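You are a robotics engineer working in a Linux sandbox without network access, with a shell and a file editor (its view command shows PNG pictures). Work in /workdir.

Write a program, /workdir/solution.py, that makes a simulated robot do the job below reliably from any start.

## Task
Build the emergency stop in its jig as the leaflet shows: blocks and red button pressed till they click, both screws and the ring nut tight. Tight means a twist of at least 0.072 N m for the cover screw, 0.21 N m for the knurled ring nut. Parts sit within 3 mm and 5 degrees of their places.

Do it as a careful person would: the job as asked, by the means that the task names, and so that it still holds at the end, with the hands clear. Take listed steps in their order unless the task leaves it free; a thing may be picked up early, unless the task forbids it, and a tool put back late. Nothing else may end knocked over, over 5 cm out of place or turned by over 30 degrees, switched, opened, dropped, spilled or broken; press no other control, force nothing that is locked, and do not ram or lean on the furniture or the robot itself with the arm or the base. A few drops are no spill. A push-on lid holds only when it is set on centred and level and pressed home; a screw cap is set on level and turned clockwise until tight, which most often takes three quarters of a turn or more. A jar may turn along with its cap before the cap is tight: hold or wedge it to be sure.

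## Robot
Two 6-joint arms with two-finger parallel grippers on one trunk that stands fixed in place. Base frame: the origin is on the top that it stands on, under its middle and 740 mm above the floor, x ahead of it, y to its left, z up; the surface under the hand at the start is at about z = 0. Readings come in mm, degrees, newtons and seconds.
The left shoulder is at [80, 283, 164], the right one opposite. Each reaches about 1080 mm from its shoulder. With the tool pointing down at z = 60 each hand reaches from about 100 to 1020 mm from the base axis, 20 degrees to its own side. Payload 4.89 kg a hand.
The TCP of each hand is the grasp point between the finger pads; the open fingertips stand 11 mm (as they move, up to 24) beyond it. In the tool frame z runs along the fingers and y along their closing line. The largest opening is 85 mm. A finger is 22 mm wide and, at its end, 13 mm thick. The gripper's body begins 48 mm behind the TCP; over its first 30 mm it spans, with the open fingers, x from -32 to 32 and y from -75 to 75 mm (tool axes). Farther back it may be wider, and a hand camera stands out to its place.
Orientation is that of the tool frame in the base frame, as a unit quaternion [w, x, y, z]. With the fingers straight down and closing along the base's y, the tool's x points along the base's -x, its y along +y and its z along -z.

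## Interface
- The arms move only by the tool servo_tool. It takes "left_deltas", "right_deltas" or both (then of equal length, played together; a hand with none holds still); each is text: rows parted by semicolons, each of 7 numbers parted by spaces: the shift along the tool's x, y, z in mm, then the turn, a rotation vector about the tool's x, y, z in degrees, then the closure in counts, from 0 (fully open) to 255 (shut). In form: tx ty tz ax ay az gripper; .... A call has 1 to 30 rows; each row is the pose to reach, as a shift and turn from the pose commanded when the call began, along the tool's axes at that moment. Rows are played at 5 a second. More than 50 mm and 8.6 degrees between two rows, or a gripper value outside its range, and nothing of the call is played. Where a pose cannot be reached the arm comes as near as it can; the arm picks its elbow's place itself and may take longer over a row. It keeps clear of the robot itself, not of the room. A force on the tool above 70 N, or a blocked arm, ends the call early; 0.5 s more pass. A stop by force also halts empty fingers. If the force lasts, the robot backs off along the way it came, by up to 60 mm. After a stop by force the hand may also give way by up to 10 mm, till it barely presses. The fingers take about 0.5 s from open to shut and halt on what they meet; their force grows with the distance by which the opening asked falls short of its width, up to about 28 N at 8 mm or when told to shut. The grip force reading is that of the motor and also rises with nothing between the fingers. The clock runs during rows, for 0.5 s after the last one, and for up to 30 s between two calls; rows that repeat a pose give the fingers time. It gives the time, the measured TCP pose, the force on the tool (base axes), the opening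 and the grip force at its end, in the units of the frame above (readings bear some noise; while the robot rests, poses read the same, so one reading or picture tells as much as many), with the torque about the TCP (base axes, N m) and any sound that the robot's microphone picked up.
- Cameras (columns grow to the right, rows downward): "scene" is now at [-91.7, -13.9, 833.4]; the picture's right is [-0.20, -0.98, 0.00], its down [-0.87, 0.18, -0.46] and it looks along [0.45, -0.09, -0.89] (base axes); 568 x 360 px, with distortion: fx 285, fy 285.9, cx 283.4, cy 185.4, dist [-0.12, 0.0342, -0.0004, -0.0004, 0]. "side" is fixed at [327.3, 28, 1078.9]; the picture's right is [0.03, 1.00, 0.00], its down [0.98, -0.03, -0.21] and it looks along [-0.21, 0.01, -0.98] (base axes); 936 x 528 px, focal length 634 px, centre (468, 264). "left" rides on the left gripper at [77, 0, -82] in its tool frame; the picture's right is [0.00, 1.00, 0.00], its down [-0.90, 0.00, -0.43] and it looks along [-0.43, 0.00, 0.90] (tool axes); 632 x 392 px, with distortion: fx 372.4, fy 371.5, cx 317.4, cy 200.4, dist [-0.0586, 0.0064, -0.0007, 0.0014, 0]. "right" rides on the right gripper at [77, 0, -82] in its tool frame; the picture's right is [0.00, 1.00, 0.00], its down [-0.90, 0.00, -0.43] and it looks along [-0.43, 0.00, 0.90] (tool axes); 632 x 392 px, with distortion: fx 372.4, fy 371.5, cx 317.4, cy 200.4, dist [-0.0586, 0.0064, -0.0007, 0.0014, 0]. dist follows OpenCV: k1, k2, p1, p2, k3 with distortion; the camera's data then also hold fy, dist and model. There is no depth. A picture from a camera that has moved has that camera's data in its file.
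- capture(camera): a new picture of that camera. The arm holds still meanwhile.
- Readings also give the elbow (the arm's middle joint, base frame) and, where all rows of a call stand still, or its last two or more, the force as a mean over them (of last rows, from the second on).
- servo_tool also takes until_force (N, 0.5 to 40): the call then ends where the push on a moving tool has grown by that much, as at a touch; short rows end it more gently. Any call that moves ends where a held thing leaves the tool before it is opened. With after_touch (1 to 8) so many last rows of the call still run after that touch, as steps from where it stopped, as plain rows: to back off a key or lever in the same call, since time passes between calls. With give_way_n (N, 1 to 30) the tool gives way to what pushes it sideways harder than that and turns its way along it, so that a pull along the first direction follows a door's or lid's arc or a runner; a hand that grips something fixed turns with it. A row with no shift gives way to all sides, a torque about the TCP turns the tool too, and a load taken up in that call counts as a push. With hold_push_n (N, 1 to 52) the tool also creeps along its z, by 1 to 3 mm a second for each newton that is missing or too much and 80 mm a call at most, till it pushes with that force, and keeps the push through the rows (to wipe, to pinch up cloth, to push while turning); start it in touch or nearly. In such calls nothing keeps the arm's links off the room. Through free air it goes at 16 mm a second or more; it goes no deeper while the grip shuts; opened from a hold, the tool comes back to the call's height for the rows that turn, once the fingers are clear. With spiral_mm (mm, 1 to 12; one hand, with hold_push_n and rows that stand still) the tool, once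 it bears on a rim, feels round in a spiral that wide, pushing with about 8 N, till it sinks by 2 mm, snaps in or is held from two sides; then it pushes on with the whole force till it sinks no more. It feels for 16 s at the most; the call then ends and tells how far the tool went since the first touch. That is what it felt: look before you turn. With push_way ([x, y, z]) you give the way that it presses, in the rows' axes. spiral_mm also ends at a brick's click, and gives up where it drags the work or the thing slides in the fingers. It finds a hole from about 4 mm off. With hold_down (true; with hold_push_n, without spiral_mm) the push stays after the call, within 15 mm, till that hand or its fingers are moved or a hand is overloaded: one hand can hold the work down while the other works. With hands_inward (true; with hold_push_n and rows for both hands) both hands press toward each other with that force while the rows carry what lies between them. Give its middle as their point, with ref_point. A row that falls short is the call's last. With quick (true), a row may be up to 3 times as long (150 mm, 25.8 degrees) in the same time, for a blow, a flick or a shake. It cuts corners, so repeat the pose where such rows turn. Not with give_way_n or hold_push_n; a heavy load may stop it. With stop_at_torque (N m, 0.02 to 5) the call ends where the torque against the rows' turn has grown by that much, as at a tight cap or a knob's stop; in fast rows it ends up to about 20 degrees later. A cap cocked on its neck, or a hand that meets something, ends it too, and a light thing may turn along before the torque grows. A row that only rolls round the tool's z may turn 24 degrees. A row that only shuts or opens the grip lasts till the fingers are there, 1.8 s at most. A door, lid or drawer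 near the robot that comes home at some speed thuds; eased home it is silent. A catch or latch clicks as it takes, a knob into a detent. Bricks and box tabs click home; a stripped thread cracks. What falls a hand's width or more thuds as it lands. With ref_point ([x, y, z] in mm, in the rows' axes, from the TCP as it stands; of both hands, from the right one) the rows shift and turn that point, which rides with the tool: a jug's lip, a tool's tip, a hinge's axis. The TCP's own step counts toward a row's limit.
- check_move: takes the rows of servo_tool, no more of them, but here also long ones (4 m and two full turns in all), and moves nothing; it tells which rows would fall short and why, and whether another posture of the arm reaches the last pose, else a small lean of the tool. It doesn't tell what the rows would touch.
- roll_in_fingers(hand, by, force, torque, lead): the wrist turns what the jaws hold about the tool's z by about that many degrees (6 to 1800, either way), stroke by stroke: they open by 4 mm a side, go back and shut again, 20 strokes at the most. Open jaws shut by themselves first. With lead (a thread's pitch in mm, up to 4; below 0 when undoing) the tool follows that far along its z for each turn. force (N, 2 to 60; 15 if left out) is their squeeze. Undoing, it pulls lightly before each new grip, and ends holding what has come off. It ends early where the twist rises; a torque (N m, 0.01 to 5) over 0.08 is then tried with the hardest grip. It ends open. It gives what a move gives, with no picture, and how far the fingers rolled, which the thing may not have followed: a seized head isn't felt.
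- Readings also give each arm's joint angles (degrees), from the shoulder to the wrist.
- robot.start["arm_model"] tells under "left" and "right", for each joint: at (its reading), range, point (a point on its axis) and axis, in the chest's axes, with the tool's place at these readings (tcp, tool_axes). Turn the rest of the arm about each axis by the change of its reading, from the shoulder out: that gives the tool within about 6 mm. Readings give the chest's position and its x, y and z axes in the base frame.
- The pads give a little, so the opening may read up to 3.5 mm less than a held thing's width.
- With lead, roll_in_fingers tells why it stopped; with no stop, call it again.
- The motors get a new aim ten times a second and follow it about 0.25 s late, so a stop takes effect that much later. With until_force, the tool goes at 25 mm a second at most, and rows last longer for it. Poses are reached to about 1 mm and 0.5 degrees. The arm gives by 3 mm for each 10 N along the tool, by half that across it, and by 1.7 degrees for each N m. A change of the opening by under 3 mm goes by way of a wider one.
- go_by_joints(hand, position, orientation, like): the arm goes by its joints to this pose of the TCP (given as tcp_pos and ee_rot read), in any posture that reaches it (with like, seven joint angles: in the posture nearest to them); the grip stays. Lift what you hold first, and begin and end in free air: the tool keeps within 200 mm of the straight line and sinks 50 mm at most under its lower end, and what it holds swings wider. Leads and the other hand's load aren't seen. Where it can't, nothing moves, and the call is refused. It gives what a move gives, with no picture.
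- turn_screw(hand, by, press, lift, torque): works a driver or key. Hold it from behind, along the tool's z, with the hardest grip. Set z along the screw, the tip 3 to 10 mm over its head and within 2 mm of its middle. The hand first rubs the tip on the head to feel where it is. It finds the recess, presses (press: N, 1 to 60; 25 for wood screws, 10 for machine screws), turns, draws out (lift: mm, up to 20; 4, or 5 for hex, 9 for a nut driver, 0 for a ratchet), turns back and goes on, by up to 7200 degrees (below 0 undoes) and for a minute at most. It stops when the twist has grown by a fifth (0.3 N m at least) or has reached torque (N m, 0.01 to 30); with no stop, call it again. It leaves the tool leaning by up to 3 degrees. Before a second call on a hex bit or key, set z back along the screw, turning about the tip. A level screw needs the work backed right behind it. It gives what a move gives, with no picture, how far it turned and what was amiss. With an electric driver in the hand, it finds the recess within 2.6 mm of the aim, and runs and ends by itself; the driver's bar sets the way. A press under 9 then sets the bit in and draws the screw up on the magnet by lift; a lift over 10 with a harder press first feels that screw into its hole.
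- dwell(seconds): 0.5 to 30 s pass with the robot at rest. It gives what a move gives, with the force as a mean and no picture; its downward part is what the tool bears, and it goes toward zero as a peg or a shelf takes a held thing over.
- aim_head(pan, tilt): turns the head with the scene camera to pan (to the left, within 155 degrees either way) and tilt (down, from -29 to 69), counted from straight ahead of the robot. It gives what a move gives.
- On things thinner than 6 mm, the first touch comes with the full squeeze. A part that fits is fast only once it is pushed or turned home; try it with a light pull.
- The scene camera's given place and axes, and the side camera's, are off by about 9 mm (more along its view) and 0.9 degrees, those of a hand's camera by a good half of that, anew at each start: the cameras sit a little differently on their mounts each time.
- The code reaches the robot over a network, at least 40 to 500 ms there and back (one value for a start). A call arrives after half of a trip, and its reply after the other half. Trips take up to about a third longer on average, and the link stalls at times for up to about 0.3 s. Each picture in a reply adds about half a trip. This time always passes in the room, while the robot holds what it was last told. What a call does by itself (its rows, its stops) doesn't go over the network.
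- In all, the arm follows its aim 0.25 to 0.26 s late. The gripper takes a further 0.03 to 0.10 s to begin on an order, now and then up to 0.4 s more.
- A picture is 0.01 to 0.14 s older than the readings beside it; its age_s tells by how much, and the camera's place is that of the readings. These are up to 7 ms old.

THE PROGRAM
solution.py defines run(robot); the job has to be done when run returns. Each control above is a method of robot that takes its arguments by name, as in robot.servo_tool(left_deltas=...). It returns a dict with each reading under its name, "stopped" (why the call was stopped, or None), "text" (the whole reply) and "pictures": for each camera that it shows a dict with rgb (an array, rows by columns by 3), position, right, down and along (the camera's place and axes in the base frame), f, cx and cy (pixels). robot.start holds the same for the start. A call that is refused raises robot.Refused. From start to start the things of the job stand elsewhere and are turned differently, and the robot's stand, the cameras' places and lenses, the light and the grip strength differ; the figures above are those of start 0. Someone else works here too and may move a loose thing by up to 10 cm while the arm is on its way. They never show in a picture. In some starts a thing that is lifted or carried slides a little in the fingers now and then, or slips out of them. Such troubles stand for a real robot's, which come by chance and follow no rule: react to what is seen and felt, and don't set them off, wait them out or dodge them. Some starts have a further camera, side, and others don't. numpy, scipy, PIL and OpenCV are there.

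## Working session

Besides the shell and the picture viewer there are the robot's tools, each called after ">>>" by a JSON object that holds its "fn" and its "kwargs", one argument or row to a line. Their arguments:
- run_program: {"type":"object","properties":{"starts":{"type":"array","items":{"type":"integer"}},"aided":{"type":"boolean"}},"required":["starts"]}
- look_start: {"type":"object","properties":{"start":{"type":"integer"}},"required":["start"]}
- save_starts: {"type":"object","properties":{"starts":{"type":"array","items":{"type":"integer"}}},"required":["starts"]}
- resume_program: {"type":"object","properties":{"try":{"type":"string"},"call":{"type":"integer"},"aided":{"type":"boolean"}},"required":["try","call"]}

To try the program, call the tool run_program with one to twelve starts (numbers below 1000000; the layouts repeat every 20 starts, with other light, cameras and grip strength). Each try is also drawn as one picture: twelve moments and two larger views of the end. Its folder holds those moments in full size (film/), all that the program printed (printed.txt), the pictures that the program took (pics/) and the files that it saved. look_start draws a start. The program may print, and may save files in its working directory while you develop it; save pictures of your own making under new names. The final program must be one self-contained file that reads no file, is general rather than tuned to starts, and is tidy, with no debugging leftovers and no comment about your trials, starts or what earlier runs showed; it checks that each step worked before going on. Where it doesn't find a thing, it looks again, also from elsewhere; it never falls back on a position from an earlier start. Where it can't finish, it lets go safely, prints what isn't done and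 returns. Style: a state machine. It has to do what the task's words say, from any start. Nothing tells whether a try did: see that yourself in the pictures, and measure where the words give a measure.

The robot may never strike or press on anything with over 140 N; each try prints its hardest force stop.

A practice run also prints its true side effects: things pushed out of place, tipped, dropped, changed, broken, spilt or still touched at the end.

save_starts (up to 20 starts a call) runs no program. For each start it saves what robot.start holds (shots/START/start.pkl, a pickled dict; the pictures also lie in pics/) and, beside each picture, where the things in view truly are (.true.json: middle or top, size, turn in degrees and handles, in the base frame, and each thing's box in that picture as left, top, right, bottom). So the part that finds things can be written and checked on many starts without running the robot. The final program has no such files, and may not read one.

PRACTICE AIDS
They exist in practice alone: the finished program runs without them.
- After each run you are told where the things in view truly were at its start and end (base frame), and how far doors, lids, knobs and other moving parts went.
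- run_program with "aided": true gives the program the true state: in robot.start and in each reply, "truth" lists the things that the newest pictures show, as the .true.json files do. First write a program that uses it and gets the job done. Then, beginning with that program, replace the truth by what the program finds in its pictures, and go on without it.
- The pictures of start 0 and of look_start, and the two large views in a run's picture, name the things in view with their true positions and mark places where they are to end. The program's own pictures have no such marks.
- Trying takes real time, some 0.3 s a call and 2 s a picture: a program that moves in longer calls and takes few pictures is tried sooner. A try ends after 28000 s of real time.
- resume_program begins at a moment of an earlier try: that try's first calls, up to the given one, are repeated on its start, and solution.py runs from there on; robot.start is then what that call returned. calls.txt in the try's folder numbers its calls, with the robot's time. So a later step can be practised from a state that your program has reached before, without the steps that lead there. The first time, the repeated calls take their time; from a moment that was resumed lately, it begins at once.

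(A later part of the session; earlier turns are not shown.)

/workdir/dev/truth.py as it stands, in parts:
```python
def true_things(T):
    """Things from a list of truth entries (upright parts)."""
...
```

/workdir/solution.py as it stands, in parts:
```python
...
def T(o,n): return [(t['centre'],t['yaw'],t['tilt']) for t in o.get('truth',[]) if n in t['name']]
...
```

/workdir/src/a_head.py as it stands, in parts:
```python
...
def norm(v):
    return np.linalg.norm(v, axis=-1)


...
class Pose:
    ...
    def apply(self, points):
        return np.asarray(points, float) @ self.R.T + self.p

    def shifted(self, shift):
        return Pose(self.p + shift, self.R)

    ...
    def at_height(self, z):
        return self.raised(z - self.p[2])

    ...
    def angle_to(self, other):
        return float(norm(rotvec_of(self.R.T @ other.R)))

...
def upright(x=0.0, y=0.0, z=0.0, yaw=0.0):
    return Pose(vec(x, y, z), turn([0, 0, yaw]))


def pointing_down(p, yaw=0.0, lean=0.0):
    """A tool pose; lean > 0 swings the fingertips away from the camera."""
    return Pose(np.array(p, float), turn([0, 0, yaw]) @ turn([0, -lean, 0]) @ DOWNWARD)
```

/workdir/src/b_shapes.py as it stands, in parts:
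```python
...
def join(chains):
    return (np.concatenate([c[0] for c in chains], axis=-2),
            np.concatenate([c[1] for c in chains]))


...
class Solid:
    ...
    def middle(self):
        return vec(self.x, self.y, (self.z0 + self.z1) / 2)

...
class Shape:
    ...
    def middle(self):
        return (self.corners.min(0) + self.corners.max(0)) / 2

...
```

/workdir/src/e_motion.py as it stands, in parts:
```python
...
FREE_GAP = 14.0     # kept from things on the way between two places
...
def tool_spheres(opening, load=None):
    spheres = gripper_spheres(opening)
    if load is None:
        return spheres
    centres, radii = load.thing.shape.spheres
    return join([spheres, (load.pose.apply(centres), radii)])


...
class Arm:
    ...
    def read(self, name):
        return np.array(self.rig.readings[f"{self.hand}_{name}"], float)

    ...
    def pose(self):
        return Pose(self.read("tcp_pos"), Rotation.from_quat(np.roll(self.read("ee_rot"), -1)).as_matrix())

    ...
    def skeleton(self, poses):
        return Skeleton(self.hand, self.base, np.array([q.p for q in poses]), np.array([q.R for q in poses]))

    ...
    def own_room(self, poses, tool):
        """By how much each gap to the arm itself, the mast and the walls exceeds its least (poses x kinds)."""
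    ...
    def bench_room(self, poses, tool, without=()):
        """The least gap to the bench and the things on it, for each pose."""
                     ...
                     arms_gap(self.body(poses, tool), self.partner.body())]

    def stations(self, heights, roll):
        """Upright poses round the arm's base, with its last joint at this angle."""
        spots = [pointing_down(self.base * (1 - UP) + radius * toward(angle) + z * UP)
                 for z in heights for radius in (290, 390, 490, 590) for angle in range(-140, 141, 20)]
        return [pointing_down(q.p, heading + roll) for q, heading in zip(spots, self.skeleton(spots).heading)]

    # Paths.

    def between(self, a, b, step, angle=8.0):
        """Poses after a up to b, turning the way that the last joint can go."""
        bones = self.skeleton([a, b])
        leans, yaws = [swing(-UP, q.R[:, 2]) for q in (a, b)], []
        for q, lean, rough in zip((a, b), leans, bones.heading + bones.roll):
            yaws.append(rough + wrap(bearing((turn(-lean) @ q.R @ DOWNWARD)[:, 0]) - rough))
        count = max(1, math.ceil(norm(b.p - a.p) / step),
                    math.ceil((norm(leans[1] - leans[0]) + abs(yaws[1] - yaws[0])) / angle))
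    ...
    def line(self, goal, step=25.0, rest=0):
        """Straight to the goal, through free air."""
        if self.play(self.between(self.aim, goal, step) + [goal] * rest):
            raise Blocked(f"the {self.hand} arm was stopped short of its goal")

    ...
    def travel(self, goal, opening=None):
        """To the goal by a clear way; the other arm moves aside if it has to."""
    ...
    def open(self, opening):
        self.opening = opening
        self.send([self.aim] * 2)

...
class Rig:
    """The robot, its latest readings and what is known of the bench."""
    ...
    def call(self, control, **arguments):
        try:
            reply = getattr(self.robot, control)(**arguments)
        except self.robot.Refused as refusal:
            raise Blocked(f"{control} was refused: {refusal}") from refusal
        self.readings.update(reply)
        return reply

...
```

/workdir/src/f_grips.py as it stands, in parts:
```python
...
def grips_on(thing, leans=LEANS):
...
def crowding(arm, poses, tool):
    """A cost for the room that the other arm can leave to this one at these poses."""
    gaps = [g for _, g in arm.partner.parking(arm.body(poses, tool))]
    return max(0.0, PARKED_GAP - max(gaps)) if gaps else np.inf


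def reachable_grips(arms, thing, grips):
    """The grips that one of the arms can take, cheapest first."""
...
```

```bash
cd /workdir; python3 - <<'E'
s=open('src/e_motion.py').read()
s=s.replace('''    # Paths.
''','''    def lookouts(self, target, distance, aside=0.0):
        """Roomy poses from which the camera sees the target that far ahead (and aside), nearest first."""
        poses = [pointing_down(0 * UP, yaw, lean) for lean in (0, -15, 15) for yaw in range(0, 360, 30)]
        poses = [q.shifted(target - (q @ self.mount).apply([aside, -0.06 * distance, distance])) for q in poses]
        tool = self.tool()
        room = np.c_[self.own_room(poses, tool), self.bench_room(poses, tool) - FREE_GAP].min(1)
        costs = [self.aim.angle_to(q) + 10 * (180 - q.tilt) + 8 * max(30 - r, 0) for q, r in zip(poses, room)]
        return [poses[i] for i in np.argsort(costs) if room[i] > 5]

    # Paths.
''')
open('src/e_motion.py','w').write(s)
E
cat > build.py <<'E'
import sys,glob
skip=[a[1:] for a in sys.argv[1:] if a.startswith('-')]
files=[f for f in sorted(glob.glob('/workdir/src/*.py')) if not any(k in f for k in skip)]+[a for a in sys.argv[1:] if not a.startswith('-')]
open('/workdir/solution.py','w').write(''.join(open(f).read() for f in files))
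E
cat > dev/collect.py <<'E'

import pickle,time,traceback
LOG=open('log.txt','w')
def log(*a): print(*a,file=LOG,flush=True)
def run(robot):
    rig=Rig(robot,[]); T=list(robot.start['truth']); t0=time.time()
    def snap(arm,name):
        o=rig.call('capture',camera=arm.hand); T.extend(o['truth'])
        pickle.dump(dict(hand=arm.hand,picture=o['pictures'][arm.hand],truth=o['truth'],readings={k:v for k,v in rig.readings.items() if k not in('pictures','truth','arm_model')}),open(name+'.pkl','wb'))
        log(name,arm.hand,rig.readings['t'],round(time.time()-t0),np.round(arm.pose.p),round(norm(arm.pose.p-arm.aim.p),2),arm.read('joint angles'),np.round([arm.skeleton([arm.pose]).heading[0],arm.skeleton([arm.pose]).roll[0]]))
    pickle.dump(robot.start,open('start.pkl','wb'))
    for a in rig.arms.values(): a.line(a.aim.at_height(430),40)
    for yaw in(180,0):
        for h,a in rig.arms.items(): a.travel(pointing_down([230,190*SIDE[h],480],yaw))
        for h,a in rig.arms.items(): snap(a,f's{h[0]}{yaw}')
    things=true_things(T); rig.things+=things; rig.floor=0
    for t in things: t.doubt=max(t.doubt,2)
    log([(t.name,np.round(t.middle)) for t in things])
    by={t.name:t for t in things}
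    for h,a in rig.arms.items():
        used=[]
        for k,(d,side) in enumerate([(210,0),(250,60),(200,-30),(260,-70),(190,25)]):
            L=a.lookouts(by['jig'].middle,d,side)
            if used: L.sort(key=lambda q:-min(min(q.angle_to(u) for u in used),80))
            for q in L[:3]:
                try: a.travel(q)
                except Blocked as e: log(e); continue
                used.append(q); snap(a,f'j{h[0]}{k}'); break
    seats=[(by['case'].pose@upright(0,0,40,y),0) for y in(90,-90)]
    for k,t in enumerate(things):
        try:
            if t.name in('contact','terminal','cover','nut','button','ring') or t is by['screw']:
                G=[g for g in reachable_grips(rig.arms.values(),t,grips_on(t))[:30] if crowding(g.arm,[g.tool,g.hover],tool_spheres(g.opening))<np.inf]
                g=G[0]; g.arm.travel(g.hover,g.opening); snap(g.arm,f'h{t.name}{k}')
            elif t.name=='driver':
                a=rig.arms['left' if t.middle[1]<0 and abs(t.middle[0])<150 or t.middle[1]>0 and t.middle[0]>150 else 'right']
                a.travel(a.lookouts(t.middle,270)[0],85); snap(a,f'h{t.name}{k}')
        except Exception as e: log(t.name,traceback.format_exc())
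E
python3 build.py dev/truth.py dev/collect.py
```

```text
(no output)
```

>>> {"fn": "run_program", "kwargs": {
  "starts": [7,2],
  "aided": true
}}

```text
start 7: the program ran to its end; ended at 192 s after 64 calls; force stops 0; side effects: none; picture: runs/030_start7/film.png
truly, at the start (base frame, mm): switch cover middle [234.0, 230.0, 25.0], turned -103.0 degrees; legend ring middle [158.0, -165.0, 44.0], turned -90.0 degrees; contact block middle [39.0, 174.0, 21.0], turned 145.0 degrees; contact block middle [69.0, 263.0, 21.0], turned -167.0 degrees; terminal block middle [13.0, 284.0, 20.0], turned -68.0 degrees; cover screw middle [90.0, -150.0, 27.0], turned 90.0 degrees; cover screw middle [90.0, -190.0, 27.0], turned 90.0 degrees; knurled ring nut middle [159.0, -248.0, 36.0], turned 101.0 degrees; mushroom button middle [95.0, -245.0, 38.0], turned 90.0 degrees; leaflet middle [457.0, -54.0, 133.0], turned -83.0 degrees; switch case middle [130.0, 49.0, 20.0], turned -90.0 degrees; cross screwdriver middle [274.0, -215.0, 15.0], turned -76.0 degrees
truly, at the end (base frame, mm): switch cover middle [234.0, 230.0, 25.0], turned -103.0 degrees; legend ring middle [158.0, -165.0, 44.0], turned -90.0 degrees; contact block middle [39.0, 174.0, 21.0], turned 145.0 degrees; contact block middle [69.0, 263.0, 21.0], turned -167.0 degrees; terminal block middle [13.0, 284.0, 20.0], turned -68.0 degrees; cover screw middle [90.0, -150.0, 27.0], turned 90.0 degrees; cover screw middle [90.0, -190.0, 27.0], turned 90.0 degrees; knurled ring nut middle [159.0, -248.0, 36.0], turned 101.0 degrees; mushroom button middle [95.0, -245.0, 38.0], turned 90.0 degrees; cross screwdriver middle [274.0, -215.0, 15.0], turned -76.0 degrees; leaflet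 middle [457.0, -54.0, 133.0], turned -83.0 degrees; switch case middle [130.0, 49.0, 20.0], turned -90.0 degrees

start 2: the program ran to its end; ended at 133 s after 56 calls; force stops 0; side effects: none; picture: runs/030_start2/film.png
truly, at the start (base frame, mm): switch cover middle [32.0, -181.0, 25.0], turned 91.0 degrees; legend ring middle [142.0, 165.0, 44.0], turned 90.0 degrees; contact block middle [287.0, -156.0, 21.0], turned 77.0 degrees; contact block middle [-49.0, -133.0, 21.0], turned 75.0 degrees; terminal block middle [265.0, -93.0, 20.0], turned -158.0 degrees; cover screw middle [210.0, 150.0, 27.0], turned -90.0 degrees; cover screw middle [210.0, 190.0, 27.0], turned -90.0 degrees; knurled ring nut middle [141.0, 256.0, 36.0], turned -96.0 degrees; mushroom button middle [205.0, 245.0, 38.0], turned -90.0 degrees
truly, at the end (base frame, mm): switch cover middle [60.0, -255.0, 25.0], turned 91.0 degrees; legend ring middle [142.0, 165.0, 44.0], turned 90.0 degrees; contact block middle [287.0, -156.0, 21.0], turned 77.0 degrees; contact block middle [-49.0, -133.0, 21.0], turned 75.0 degrees; terminal block middle [265.0, -93.0, 20.0], turned -158.0 degrees; cover screw middle [210.0, 150.0, 27.0], turned -90.0 degrees; cover screw middle [210.0, 190.0, 27.0], turned -90.0 degrees; knurled ring nut middle [141.0, 256.0, 36.0], turned -96.0 degrees; mushroom button middle [205.0, 245.0, 38.0], turned -90.0 degrees; cross screwdriver middle [57.0, 198.0, 15.0], turned 78.0 degrees; switch case middle [170.0, -49.0, 20.0], turned 90.0 degrees; leaflet middle [-196.0, -12.0, 133.0], turned 90.0 degrees
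```

```bash
cd /workdir; cat runs/030_start7/log.txt runs/030_start2/log.txt; cat > mont.py <<'E'
import sys,pickle,cv2,numpy as np
def load(f):
    if f.endswith('.pkl'):
        o=pickle.load(open(f,'rb')); p=o['picture'] if 'picture' in o else list(o['pictures'].values())[0]; return p['rgb'][:,:,::-1].copy()
    return cv2.imread(f)
a=sys.argv[1:]; cols=int(a[0]); sc=float(a[1]); flip=a[2]=='f'; ims=[]
for f in a[3:]:
    crop=None
    if ':' in f: f,c=f.split(':'); crop=list(map(int,c.split(',')))
    im=load(f)
    if crop: im=im[crop[1]:crop[3],crop[0]:crop[2]]
    if flip: im=im[::-1,::-1]
    im=cv2.resize(im,None,fx=sc,fy=sc,interpolation=cv2.INTER_CUBIC if sc>1 else cv2.INTER_AREA)
    cv2.putText(im,f[-26:-4],(4,14),0,0.45,(0,255,255),1)
    ims.append(im)
h=max(i.shape[0] for i in ims); w=max(i.shape[1] for i in ims)
ims=[cv2.copyMakeBorder(i,0,h-i.shape[0],0,w-i.shape[1],0) for i in ims]
while len(ims)%cols: ims.append(ims[0]*0)
cv2.imwrite('/workdir/v/a.png',np.vstack([np.hstack(ims[i:i+cols]) for i in range(0,len(ims),cols)]))
E
python3 mont.py 4 0.75 n runs/030_start7/s[lr]*.pkl runs/030_start2/s[lr]*.pkl
```

```text
sl180 left 19.8 11 [230. 190. 480.] 0.18 [  25.3  -27.5    0.    90.    62.7   89.7 -154.5] [ -25. -155.]
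sr180 right 19.8 12 [ 230. -190.  479.] 0.46 [  25.6  -27.4    0.    90.    62.6   89.8 -154.3] [ 26. 154.]
sl0 left 35.2 19 [231. 190. 480.] 0.6 [ 25.4 -27.4   0.   89.9  62.6  89.8  25.3] [-25.  25.]
sr0 right 35.2 20 [ 230. -191.  480.] 0.63 [ 25.2 -27.3   0.   89.8  62.3  89.8  25. ] [ 25. -25.]
[('cover', array([234., 230.,  25.])), ('ring', array([ 158., -165.,   44.])), ('tray', array([ 130., -200.,   15.])), ('jig', array([130.,  50.,  15.])), ('case', array([130.,  50.,  26.])), ('screw', array([  90., -150.,   27.])), ('screw', array([  90., -190.,   27.])), ('contact', array([ 39., 174.,  21.])), ('contact', array([ 69., 263.,  21.])), ('terminal', array([ 13., 284.,  20.])), ('nut', array([ 159., -248.,   36.])), ('button', array([  95., -245.,   38.])), ('leaflet', array([433., -57., 132.])), ('driver', array([ 274., -215.,   14.]))]
jl0 left 39.9 23 [127.  49. 130.] 0.28 [ 58.9 -10.8   0.  133.1 122.4  89.9  58.9] [-59.  59.]
jl1 left 44.6 27 [189.  33. 166.] 0.56 [ 52.2  -8.8   0.  125.4 116.5  89.7 142. ] [-52. 142.]
jl2 left 54.7 33 [129.  20. 120.] 0.34 [  60.9   -4.9    0.   130.   124.8   90.  -119. ] [ -61. -119.]
jl3 left 59.6 37 [199.  71. 175.] 0.68 [ 47.4 -14.6   0.  128.4 113.6  90.  -42.6] [-47. -43.]
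jl4 left 63.9 40 [144.  12. 105.] 0.71 [ 55.8   3.    0.  122.2 111.8  83.8  25.1] [-56.  25.]
jr0 right 71.4 45 [126.  50. 129.] 0.32 [ 65.4   3.8   0.  119.8 123.5  89.9  65.3] [ 65. -65.]
jr1 right 76.1 49 [191.  33. 165.] 0.38 [ 57.5   0.6   0.  117.  117.7  90.2 -32.5] [58. 32.]
jr2 right 80.9 52 [128.  20. 118.] 0.44 [  63.9    1.     0.   124.6  125.5   90.3 -115.8] [ 64. 116.]
jr3 right 90.9 58 [200.  70. 176.] 0.58 [ 58.7   5.2   0.  110.4 115.6  89.7 148.6] [  59. -149.]
jr4 right 95.4 62 [144.  13. 105.] 0.16 [ 52.8  -0.2   0.  129.2 127.1  75.2  82.5] [ 53. -83.]
hcover0 right 105.1 70 [234. 230. 107.] 0.28 [ 63.4  29.8   0.   88.2 118.2  89.6 166.3] [  63. -166.]
hring1 right 119.4 82 [ 158. -165.  137.] 0.15 [  39.7  -32.3    0.   144.   112.    90.  -140.1] [ 40. 140.]
hscrew6 left 133.4 93 [  90. -190.  140.] 0.49 [  74.4   20.4    0.    96.9  117.1   90.  -105.3] [ -74. -105.]
hcontact7 left 139.6 99 [ 50. 166. 122.] 0.31 [  56.8  -31.6    0.   144.3  105.3   87.  -158.6] [ -57. -159.]
hcontact8 right 150.9 108 [ 38. 255. 118.] 0.43 [  85.8   29.7    0.    89.3  123.6  105.1 -107.9] [ 86. 108.]
hterminal9 right 158.4 115 [ 18. 272. 124.] 0.63 [ 80.8  28.6   0.   89.6 125.1  85.9 -30.9] [81. 31.]
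hnut10 left 172.1 126 [ 160. -246.  128.] 0.23 [ 70.1  29.    0.   86.  114.8  90.2 -83.8] [-70. -84.]
hbutton11 left 183.4 135 [  95. -245.  138.] 0.43 [ 75.4  27.4   0.   86.8 114.1  90.  105.4] [-75. 106.]
hdriver13 right 191.2 140 [ 284. -238.  181.] 0.45 [  11.8  -31.     0.   136.4  104.8   90.3 -108.3] [ 12. 108.]
sl180 left 15.7 9 [230. 189. 480.] 0.58 [  26.   -27.2    0.    89.8   62.7   90.2 -153.5] [ -26. -153.]
sr180 right 15.7 10 [ 231. -189.  479.] 0.73 [  25.7  -27.1    0.    89.8   62.5   90.  -154.3] [ 26. 154.]
sl0 left 28.7 17 [229. 190. 480.] 0.54 [ 25.3 -27.6   0.   90.1  62.6  89.7  25.3] [-25.  25.]
sr0 right 28.7 18 [ 231. -190.  480.] 0.64 [ 25.5 -27.2   0.   89.8  62.5  89.9  25.8] [ 26. -26.]
[('cover', array([  32., -181.,   25.])), ('ring', array([142., 165.,  44.])), ('tray', array([170., 200.,  15.])), ('jig', array([170., -50.,  15.])), ('case', array([170., -50.,  26.])), ('screw', array([210., 150.,  27.])), ('screw', array([210., 190.,  27.])), ('contact', array([ 287., -156.,   21.])), ('contact', array([ -49., -133.,   21.])), ('terminal', array([265., -93.,  20.])), ('nut', array([141., 256.,  36.])), ('button', array([205., 245.,  38.]))]
jl0 left 32.3 21 [171. -46. 126.] 0.99 [ 60.4   4.7   0.  119.3 124.   90.1  60.5] [-60.  61.]
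jl1 left 37.8 25 [227. -69. 168.] 1.97 [ 56.1   6.6   0.  110.1 116.6  89.8 146. ] [-56. 146.]
jl2 left 46.8 30 [167. -81. 122.] 1.61 [  62.8    9.4    0.   114.7  124.2   90.2 -117.1] [ -63. -117.]
jl3 left 50.7 33 [240. -30. 176.] 1.06 [ 52.2   1.7   0.  114.1 115.9  90.  -37.7] [-52. -38.]
jl4 left 53.5 36 [139. -47. 109.] 1.11 [ 64.6   1.9   0.  131.8 148.6  91.2   4.4] [-65.   4.]
jr0 right 60.0 41 [166. -54. 132.] 0.7 [ 53.3 -10.1   0.  132.1 121.8  90.   53.2] [ 53. -53.]
jr1 right 63.8 44 [232. -64. 163.] 1.77 [ 44.3 -10.8   0.  127.6 117.1  89.9 -45.6] [44. 46.]
jr2 right 67.7 47 [170. -79. 118.] 1.41 [  50.2  -12.7    0.   136.6  123.9   90.1 -129.7] [ 50. 130.]
jr3 right 76.7 52 [240. -30. 175.] 0.5 [ 47.1  -6.1   0.  121.7 115.6  90.1 137. ] [  47. -137.]
jr4 right 81.0 56 [140. -47. 108.] 0.84 [ 65.3  -0.8   0.  127.1 117.5 102.1 126.3] [  65. -126.]
hcover0 right 89.1 63 [  29. -169.  104.] 1.56 [ 68.4 -26.8   0.  145.2 111.2  93.  -22.5] [68. 23.]
hring1 right 99.0 73 [142. 167. 136.] 0.48 [ 69.1  18.4   0.  100.4 118.9  90.3  69.1] [ 69. -69.]
hscrew6 right 104.1 79 [211. 193. 142.] 1.68 [ 63.9  22.8   0.   93.1 115.8  90.   63.9] [ 64. -64.]
hcontact7 right 110.1 85 [ 286. -160.  124.] 0.92 [ 25.8 -15.8   0.  137.5 121.5  89.7 -51.1] [26. 51.]
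hcontact8 right 115.6 91 [ -47. -131.  120.] 1.1 [ 84.6 -22.4   0.  142.1 119.7  90.1   9.4] [85. -9.]
hterminal9 right 122.0 97 [266. -99. 126.] 1.44 [  36.8   -9.5    0.   132.8  123.1   89.9 -165.2] [ 37. 165.]
hnut10 right 128.2 104 [141. 259. 128.] 0.67 [  71.9   30.     0.    84.4  114.6   90.1 -102.1] [ 72. 102.]
hbutton11 right 133.3 110 [204. 245. 138.] 0.6 [  66.5   29.1    0.    84.3  113.6   90.1 -113.5] [ 66. 114.]
```

View /workdir/v/a.png

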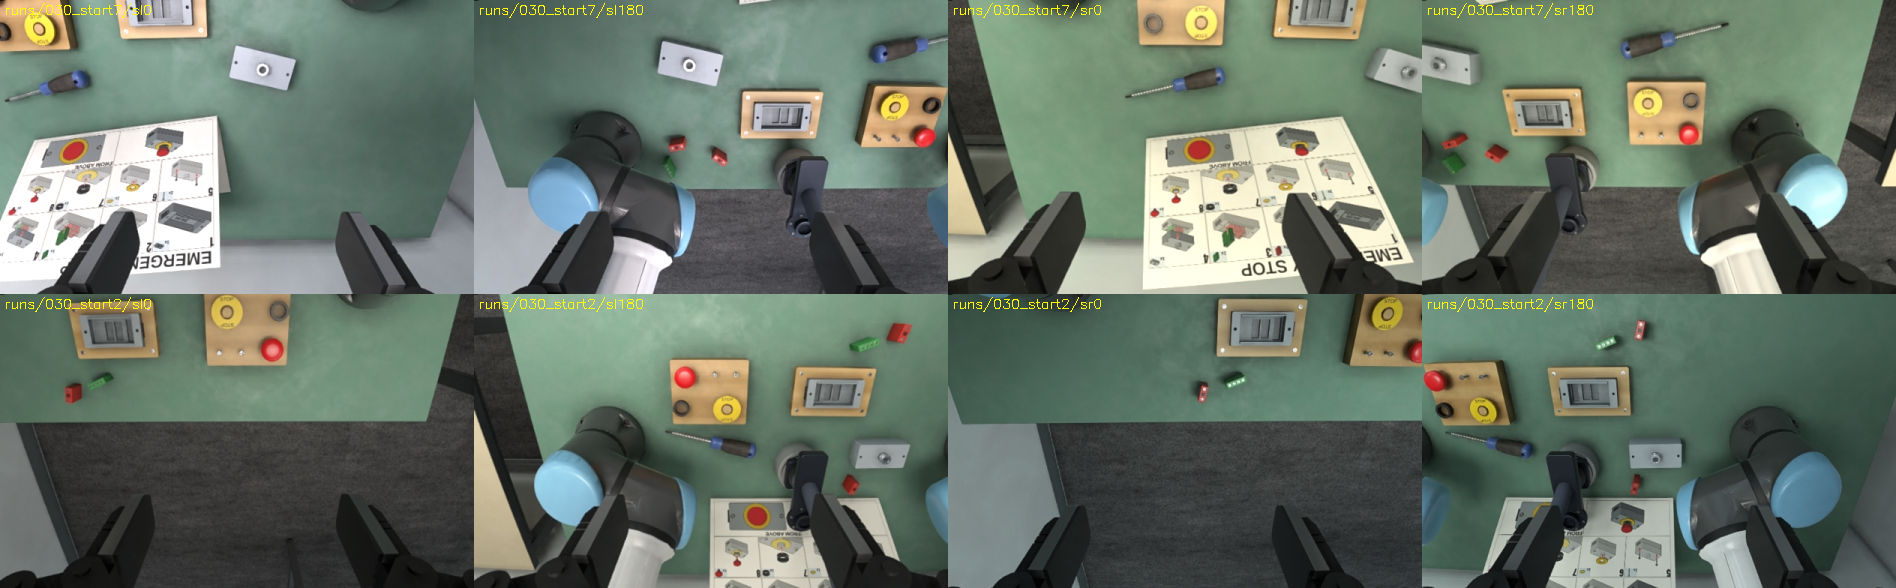

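>>> {"fn": "run_program", "kwargs": {
  "starts": [0,1,3,4,5,6,8,9,10,11,12,13],
  "aided": true
}}

```text
start 0: the program ran to its end; ended at 167 s after 64 calls; force stops 0; side effects: none; picture: runs/031_start0/film.png
truly, at the start (base frame, mm): switch cover middle [317.0, 147.0, 25.0], turned 95.0 degrees; legend ring middle [158.0, -165.0, 44.0], turned -90.0 degrees; contact block middle [142.0, 218.0, 21.0], turned 6.0 degrees; contact block middle [210.0, -35.0, 21.0], turned 177.0 degrees; terminal block middle [121.0, 266.0, 20.0], turned 94.0 degrees; knurled ring nut middle [147.0, -228.0, 36.0], turned 93.0 degrees; mushroom button middle [95.0, -245.0, 38.0], turned 90.0 degrees; leaflet middle [506.0, 51.0, 133.0], turned -87.0 degrees; cross screwdriver middle [295.0, -153.0, 15.0], turned -75.0 degrees
truly, at the end (base frame, mm): switch cover middle [317.0, 147.0, 25.0], turned 95.0 degrees; legend ring middle [158.0, -165.0, 44.0], turned -90.0 degrees; contact block middle [142.0, 218.0, 21.0], turned 6.0 degrees; contact block middle [210.0, -35.0, 21.0], turned 177.0 degrees; terminal block middle [121.0, 266.0, 20.0], turned 94.0 degrees; cover screw middle [90.0, -150.0, 27.0], turned 90.0 degrees; cover screw middle [90.0, -190.0, 27.0], turned 90.0 degrees; knurled ring nut middle [147.0, -228.0, 36.0], turned 93.0 degrees; mushroom button middle [95.0, -245.0, 38.0], turned 90.0 degrees; cross screwdriver middle [295.0, -153.0, 15.0], turned -75.0 degrees; leaflet middle [506.0, 51.0, 133.0], turned -87.0 degrees; switch case middle [130.0, 49.0, 20.0], turned -90.0 degrees

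start 1: the program ran to its end; ended at 194 s after 64 calls; force stops 0; side effects: none; picture: runs/031_start1/film.png
truly, at the start (base frame, mm): switch cover middle [160.0, 231.0, 25.0], turned 14.0 degrees; legend ring middle [158.0, -165.0, 44.0], turned -90.0 degrees; contact block middle [273.0, 197.0, 21.0], turned -135.0 degrees; contact block middle [302.0, 373.0, 21.0], turned -1.0 degrees; terminal block middle [28.0, 253.0, 20.0], turned 35.0 degrees; knurled ring nut middle [158.0, -239.0, 36.0], turned 87.0 degrees; mushroom button middle [95.0, -245.0, 38.0], turned 90.0 degrees; leaflet middle [475.0, 84.0, 133.0], turned -72.0 degrees; cross screwdriver middle [265.0, -181.0, 15.0], turned -83.0 degrees; switch case middle [130.0, 49.0, 20.0], turned -90.0 degrees
truly, at the end (base frame, mm): switch cover middle [160.0, 231.0, 25.0], turned 14.0 degrees; legend ring middle [158.0, -165.0, 44.0], turned -90.0 degrees; contact block middle [273.0, 197.0, 21.0], turned -135.0 degrees; contact block middle [302.0, 373.0, 21.0], turned -1.0 degrees; terminal block middle [28.0, 253.0, 20.0], turned 35.0 degrees; cover screw middle [90.0, -150.0, 27.0], turned 90.0 degrees; cover screw middle [90.0, -190.0, 27.0], turned 90.0 degrees; knurled ring nut middle [158.0, -239.0, 36.0], turned 87.0 degrees; mushroom button middle [95.0, -245.0, 38.0], turned 90.0 degrees; cross screwdriver middle [265.0, -181.0, 15.0], turned -83.0 degrees; switch case middle [130.0, 49.0, 20.0], turned -90.0 degrees; leaflet middle [475.0, 84.0, 133.0], turned -72.0 degrees

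start 3: the program ran to its end; ended at 169 s after 58 calls; force stops 0; side effects: none; picture: runs/031_start3/film.png
truly, at the start (base frame, mm): switch cover middle [179.0, 265.0, 25.0], turned -65.0 degrees; legend ring middle [158.0, -165.0, 44.0], turned -90.0 degrees; contact block middle [16.0, 130.0, 21.0], turned -22.0 degrees; contact block middle [265.0, 68.0, 21.0], turned 130.0 degrees; terminal block middle [82.0, 302.0, 20.0], turned -158.0 degrees; knurled ring nut middle [161.0, -239.0, 36.0], turned 93.0 degrees; mushroom button middle [95.0, -245.0, 38.0], turned 90.0 degrees; leaflet middle [519.0, 36.0, 133.0], turned -95.0 degrees
truly, at the end (base frame, mm): switch cover middle [179.0, 265.0, 25.0], turned -65.0 degrees; legend ring middle [158.0, -165.0, 44.0], turned -90.0 degrees; contact block middle [16.0, 130.0, 21.0], turned -22.0 degrees; contact block middle [265.0, 68.0, 21.0], turned 130.0 degrees; terminal block middle [82.0, 302.0, 20.0], turned -158.0 degrees; cover screw middle [90.0, -150.0, 27.0], turned 90.0 degrees; cover screw middle [90.0, -190.0, 27.0], turned 90.0 degrees; knurled ring nut middle [161.0, -239.0, 36.0], turned 93.0 degrees; mushroom button middle [95.0, -245.0, 38.0], turned 90.0 degrees; cross screwdriver middle [256.0, -220.0, 15.0], turned -103.0 degrees; switch case middle [130.0, 49.0, 20.0], turned -90.0 degrees

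start 4: the program ran to its end; ended at 175 s after 62 calls; force stops 0; side effects: none; picture: runs/031_start4/film.png
truly, at the start (base frame, mm): switch cover middle [269.0, 18.0, 25.0], turned 21.0 degrees; legend ring middle [158.0, -165.0, 44.0], turned -90.0 degrees; contact block middle [64.0, 176.0, 21.0], turned -165.0 degrees; contact block middle [306.0, 101.0, 21.0], turned 50.0 degrees; terminal block middle [316.0, 196.0, 20.0], turned 166.0 degrees; knurled ring nut middle [158.0, -245.0, 36.0], turned 90.0 degrees; mushroom button middle [95.0, -245.0, 38.0], turned 90.0 degrees; leaflet middle [507.0, 145.0, 133.0], turned -100.0 degrees; cross screwdriver middle [290.0, -151.0, 15.0], turned -95.0 degrees
truly, at the end (base frame, mm): switch cover middle [298.0, 24.0, 25.0], turned 21.0 degrees; legend ring middle [158.0, -165.0, 44.0], turned -90.0 degrees; contact block middle [64.0, 176.0, 21.0], turned -165.0 degrees; contact block middle [306.0, 101.0, 21.0], turned 50.0 degrees; terminal block middle [316.0, 196.0, 20.0], turned 166.0 degrees; cover screw middle [90.0, -150.0, 27.0], turned 90.0 degrees; cover screw middle [90.0, -190.0, 27.0], turned 90.0 degrees; knurled ring nut middle [158.0, -245.0, 36.0], turned 90.0 degrees; mushroom button middle [95.0, -245.0, 38.0], turned 90.0 degrees; cross screwdriver middle [290.0, -151.0, 15.0], turned -95.0 degrees; switch case middle [130.0, 49.0, 20.0], turned -90.0 degrees; leaflet middle [507.0, 145.0, 133.0], turned -100.0 degrees

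start 5: the program ran to its end; ended at 184 s after 64 calls; force stops 0; side effects: none; picture: runs/031_start5/film.png
truly, at the start (base frame, mm): switch cover middle [262.0, -1.0, 25.0], turned -163.0 degrees; legend ring middle [158.0, -165.0, 44.0], turned -90.0 degrees; contact block middle [211.0, 183.0, 21.0], turned 140.0 degrees; contact block middle [237.0, 118.0, 21.0], turned -125.0 degrees; terminal block middle [136.0, 287.0, 20.0], turned 73.0 degrees; knurled ring nut middle [161.0, -240.0, 36.0], turned 100.0 degrees; mushroom button middle [95.0, -245.0, 38.0], turned 90.0 degrees; leaflet middle [509.0, 141.0, 133.0], turned -88.0 degrees; cross screwdriver middle [365.0, -138.0, 15.0], turned -85.0 degrees
truly, at the end (base frame, mm): switch cover middle [262.0, -1.0, 25.0], turned -163.0 degrees; legend ring middle [158.0, -165.0, 44.0], turned -90.0 degrees; contact block middle [211.0, 183.0, 21.0], turned 140.0 degrees; contact block middle [237.0, 118.0, 21.0], turned -125.0 degrees; terminal block middle [136.0, 287.0, 20.0], turned 73.0 degrees; cover screw middle [90.0, -150.0, 27.0], turned 90.0 degrees; cover screw middle [90.0, -190.0, 27.0], turned 90.0 degrees; knurled ring nut middle [161.0, -240.0, 36.0], turned 100.0 degrees; mushroom button middle [95.0, -245.0, 38.0], turned 90.0 degrees; cross screwdriver middle [365.0, -138.0, 15.0], turned -85.0 degrees; leaflet middle [509.0, 141.0, 133.0], turned -88.0 degrees; switch case middle [130.0, 49.0, 20.0], turned -90.0 degrees

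start 6: the program ran to its end; ended at 172 s after 62 calls; force stops 0; side effects: none; picture: runs/031_start6/film.png
truly, at the start (base frame, mm): switch cover middle [268.0, 245.0, 25.0], turned 172.0 degrees; legend ring middle [158.0, -165.0, 44.0], turned -90.0 degrees; contact block middle [226.0, 78.0, 21.0], turned -53.0 degrees; contact block middle [278.0, 158.0, 21.0], turned 64.0 degrees; terminal block middle [302.0, -1.0, 20.0], turned -77.0 degrees; knurled ring nut middle [157.0, -239.0, 36.0], turned 103.0 degrees; mushroom button middle [95.0, -245.0, 38.0], turned 90.0 degrees; leaflet middle [514.0, 145.0, 133.0], turned -77.0 degrees; cross screwdriver middle [253.0, -224.0, 15.0], turned -110.0 degrees; switch case middle [130.0, 49.0, 20.0], turned -90.0 degrees
truly, at the end (base frame, mm): switch cover middle [268.0, 245.0, 25.0], turned 172.0 degrees; legend ring middle [158.0, -165.0, 44.0], turned -90.0 degrees; contact block middle [226.0, 78.0, 21.0], turned -53.0 degrees; contact block middle [278.0, 158.0, 21.0], turned 64.0 degrees; terminal block middle [302.0, -1.0, 20.0], turned -77.0 degrees; cover screw middle [90.0, -150.0, 27.0], turned 90.0 degrees; cover screw middle [90.0, -190.0, 27.0], turned 90.0 degrees; knurled ring nut middle [157.0, -239.0, 36.0], turned 103.0 degrees; mushroom button middle [95.0, -245.0, 38.0], turned 90.0 degrees; cross screwdriver middle [253.0, -224.0, 15.0], turned -110.0 degrees; switch case middle [130.0, 49.0, 20.0], turned -90.0 degrees; leaflet middle [514.0, 145.0, 133.0], turned -77.0 degrees

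start 8: the program ran to its end; ended at 165 s after 60 calls; force stops 0; side effects: none; picture: runs/031_start8/film.png
truly, at the start (base frame, mm): switch cover middle [85.0, -219.0, 25.0], turned 134.0 degrees; legend ring middle [142.0, 165.0, 44.0], turned 90.0 degrees; contact block middle [192.0, -266.0, 21.0], turned -154.0 degrees; contact block middle [253.0, -245.0, 21.0], turned -23.0 degrees; terminal block middle [268.0, -116.0, 20.0], turned 136.0 degrees; knurled ring nut middle [152.0, 226.0, 36.0], turned -90.0 degrees; mushroom button middle [205.0, 245.0, 38.0], turned -90.0 degrees
truly, at the end (base frame, mm): switch cover middle [85.0, -219.0, 25.0], turned 134.0 degrees; legend ring middle [142.0, 165.0, 44.0], turned 90.0 degrees; contact block middle [192.0, -266.0, 21.0], turned -154.0 degrees; contact block middle [253.0, -245.0, 21.0], turned -23.0 degrees; terminal block middle [268.0, -116.0, 20.0], turned 136.0 degrees; cover screw middle [210.0, 150.0, 27.0], turned -90.0 degrees; cover screw middle [210.0, 190.0, 27.0], turned -90.0 degrees; knurled ring nut middle [152.0, 226.0, 36.0], turned -90.0 degrees; mushroom button middle [205.0, 245.0, 38.0], turned -90.0 degrees; cross screwdriver middle [31.0, 228.0, 15.0], turned 77.0 degrees; switch case middle [170.0, -49.0, 20.0], turned 90.0 degrees; leaflet middle [-177.0, -96.0, 133.0], turned 90.0 degrees

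start 9: the program ran to its end; ended at 169 s after 62 calls; force stops 0; side effects: none; picture: runs/031_start9/film.png
truly, at the start (base frame, mm): switch cover middle [253.0, 82.0, 25.0], turned -176.0 degrees; legend ring middle [158.0, -165.0, 44.0], turned -90.0 degrees; contact block middle [170.0, -72.0, 21.0], turned 49.0 degrees; contact block middle [210.0, 144.0, 21.0], turned -85.0 degrees; terminal block middle [132.0, 257.0, 20.0], turned 60.0 degrees; knurled ring nut middle [148.0, -249.0, 36.0], turned 96.0 degrees; mushroom button middle [95.0, -245.0, 38.0], turned 90.0 degrees; leaflet middle [517.0, 28.0, 133.0], turned -77.0 degrees; cross screwdriver middle [290.0, -219.0, 15.0], turned -64.0 degrees
truly, at the end (base frame, mm): switch cover middle [253.0, 82.0, 25.0], turned -176.0 degrees; legend ring middle [158.0, -165.0, 44.0], turned -90.0 degrees; contact block middle [170.0, -72.0, 21.0], turned 49.0 degrees; contact block middle [210.0, 144.0, 21.0], turned -85.0 degrees; terminal block middle [132.0, 257.0, 20.0], turned 60.0 degrees; cover screw middle [90.0, -150.0, 27.0], turned 90.0 degrees; cover screw middle [90.0, -190.0, 27.0], turned 90.0 degrees; knurled ring nut middle [148.0, -249.0, 36.0], turned 96.0 degrees; mushroom button middle [95.0, -245.0, 38.0], turned 90.0 degrees; cross screwdriver middle [290.0, -219.0, 15.0], turned -64.0 degrees; leaflet middle [517.0, 28.0, 133.0], turned -77.0 degrees; switch case middle [130.0, 49.0, 20.0], turned -90.0 degrees

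start 10: the program ran to its end; ended at 162 s after 62 calls; force stops 0; side effects: none; picture: runs/031_start10/film.png
truly, at the start (base frame, mm): switch cover middle [290.0, 55.0, 25.0], turned -61.0 degrees; legend ring middle [158.0, -165.0, 44.0], turned -90.0 degrees; contact block middle [217.0, 163.0, 21.0], turned -89.0 degrees; contact block middle [248.0, 226.0, 21.0], turned 6.0 degrees; terminal block middle [110.0, 195.0, 20.0], turned -63.0 degrees; knurled ring nut middle [155.0, -231.0, 36.0], turned 117.0 degrees; mushroom button middle [95.0, -245.0, 38.0], turned 90.0 degrees; leaflet middle [516.0, -10.0, 133.0], turned -99.0 degrees; cross screwdriver middle [322.0, -133.0, 15.0], turned -76.0 degrees
truly, at the end (base frame, mm): switch cover middle [290.0, 55.0, 25.0], turned -61.0 degrees; legend ring middle [158.0, -165.0, 44.0], turned -90.0 degrees; contact block middle [217.0, 163.0, 21.0], turned -89.0 degrees; contact block middle [248.0, 226.0, 21.0], turned 6.0 degrees; terminal block middle [110.0, 195.0, 20.0], turned -63.0 degrees; cover screw middle [90.0, -150.0, 27.0], turned 90.0 degrees; cover screw middle [90.0, -190.0, 27.0], turned 90.0 degrees; knurled ring nut middle [155.0, -231.0, 36.0], turned 117.0 degrees; mushroom button middle [95.0, -245.0, 38.0], turned 90.0 degrees; cross screwdriver middle [322.0, -133.0, 15.0], turned -76.0 degrees; leaflet middle [516.0, -10.0, 133.0], turned -99.0 degrees; switch case middle [130.0, 49.0, 20.0], turned -90.0 degrees

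start 11: the program ran to its end; ended at 155 s after 56 calls; force stops 0; side effects: none; picture: runs/031_start11/film.png
truly, at the start (base frame, mm): switch cover middle [306.0, -444.0, 25.0], turned 21.0 degrees; legend ring middle [192.0, 115.0, 44.0], turned 90.0 degrees; contact block middle [83.0, -195.0, 21.0], turned -59.0 degrees; contact block middle [179.0, -215.0, 21.0], turned 24.0 degrees; terminal block middle [58.0, -111.0, 20.0], turned -163.0 degrees; knurled ring nut middle [196.0, 195.0, 36.0], turned -89.0 degrees; mushroom button middle [255.0, 195.0, 38.0], turned -90.0 degrees; switch case middle [220.0, -99.0, 20.0], turned 90.0 degrees
truly, at the end (base frame, mm): switch cover middle [306.0, -444.0, 25.0], turned 21.0 degrees; legend ring middle [192.0, 115.0, 44.0], turned 90.0 degrees; contact block middle [83.0, -195.0, 21.0], turned -59.0 degrees; contact block middle [179.0, -215.0, 21.0], turned 24.0 degrees; terminal block middle [58.0, -111.0, 20.0], turned -163.0 degrees; cover screw middle [260.0, 100.0, 27.0], turned -90.0 degrees; cover screw middle [260.0, 140.0, 27.0], turned -90.0 degrees; knurled ring nut middle [196.0, 195.0, 36.0], turned -89.0 degrees; mushroom button middle [255.0, 195.0, 38.0], turned -90.0 degrees; cross screwdriver middle [99.0, 131.0, 15.0], turned 89.0 degrees; switch case middle [220.0, -99.0, 20.0], turned 90.0 degrees

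start 12: the program ran to its end; ended at 194 s after 67 calls; force stops 0; side effects: none; picture: runs/031_start12/film.png
truly, at the start (base frame, mm): switch cover middle [234.0, 420.0, 25.0], turned -156.0 degrees; legend ring middle [158.0, -165.0, 44.0], turned -90.0 degrees; contact block middle [227.0, 179.0, 21.0], turned -34.0 degrees; contact block middle [-6.0, 283.0, 21.0], turned 9.0 degrees; terminal block middle [93.0, 201.0, 20.0], turned -178.0 degrees; cover screw middle [90.0, -150.0, 27.0], turned 90.0 degrees; cover screw middle [90.0, -190.0, 27.0], turned 90.0 degrees; knurled ring nut middle [164.0, -254.0, 36.0], turned -58.0 degrees; mushroom button middle [95.0, -245.0, 38.0], turned 90.0 degrees; leaflet middle [477.0, 12.0, 133.0], turned -87.0 degrees; cross screwdriver middle [253.0, -75.0, 15.0], turned -101.0 degrees; switch case middle [130.0, 49.0, 20.0], turned -90.0 degrees
truly, at the end (base frame, mm): switch cover middle [234.0, 420.0, 25.0], turned -156.0 degrees; legend ring middle [158.0, -165.0, 44.0], turned -90.0 degrees; contact block middle [227.0, 179.0, 21.0], turned -34.0 degrees; contact block middle [-6.0, 283.0, 21.0], turned 9.0 degrees; terminal block middle [93.0, 201.0, 20.0], turned -178.0 degrees; cover screw middle [90.0, -150.0, 27.0], turned 90.0 degrees; cover screw middle [90.0, -190.0, 27.0], turned 90.0 degrees; knurled ring nut middle [164.0, -254.0, 36.0], turned -58.0 degrees; mushroom button middle [95.0, -245.0, 38.0], turned 90.0 degrees; cross screwdriver middle [253.0, -75.0, 15.0], turned -101.0 degrees; leaflet middle [477.0, 12.0, 133.0], turned -87.0 degrees; switch case middle [130.0, 49.0, 20.0], turned -90.0 degrees

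start 13: the program ran to its end; ended at 173 s after 62 calls; force stops 0; side effects: none; picture: runs/031_start13/film.png
truly, at the start (base frame, mm): switch cover middle [291.0, 141.0, 25.0], turned 133.0 degrees; legend ring middle [158.0, -165.0, 44.0], turned -90.0 degrees; contact block middle [218.0, -35.0, 21.0], turned 118.0 degrees; contact block middle [64.0, 241.0, 21.0], turned -150.0 degrees; terminal block middle [46.0, 185.0, 20.0], turned 37.0 degrees; knurled ring nut middle [153.0, -226.0, 36.0], turned 95.0 degrees; mushroom button middle [95.0, -245.0, 38.0], turned 90.0 degrees; leaflet middle [523.0, 16.0, 133.0], turned -85.0 degrees; cross screwdriver middle [279.0, -126.0, 15.0], turned -83.0 degrees; switch case middle [130.0, 49.0, 20.0], turned -90.0 degrees
truly, at the end (base frame, mm): switch cover middle [291.0, 141.0, 25.0], turned 133.0 degrees; legend ring middle [158.0, -165.0, 44.0], turned -90.0 degrees; contact block middle [218.0, -35.0, 21.0], turned 118.0 degrees; contact block middle [64.0, 241.0, 21.0], turned -150.0 degrees; terminal block middle [46.0, 185.0, 20.0], turned 37.0 degrees; cover screw middle [90.0, -150.0, 27.0], turned 90.0 degrees; cover screw middle [90.0, -190.0, 27.0], turned 90.0 degrees; knurled ring nut middle [153.0, -226.0, 36.0], turned 95.0 degrees; mushroom button middle [95.0, -245.0, 38.0], turned 90.0 degrees; cross screwdriver middle [279.0, -126.0, 15.0], turned -83.0 degrees; switch case middle [130.0, 49.0, 20.0], turned -90.0 degrees; leaflet middle [523.0, 16.0, 133.0], turned -85.0 degrees
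```

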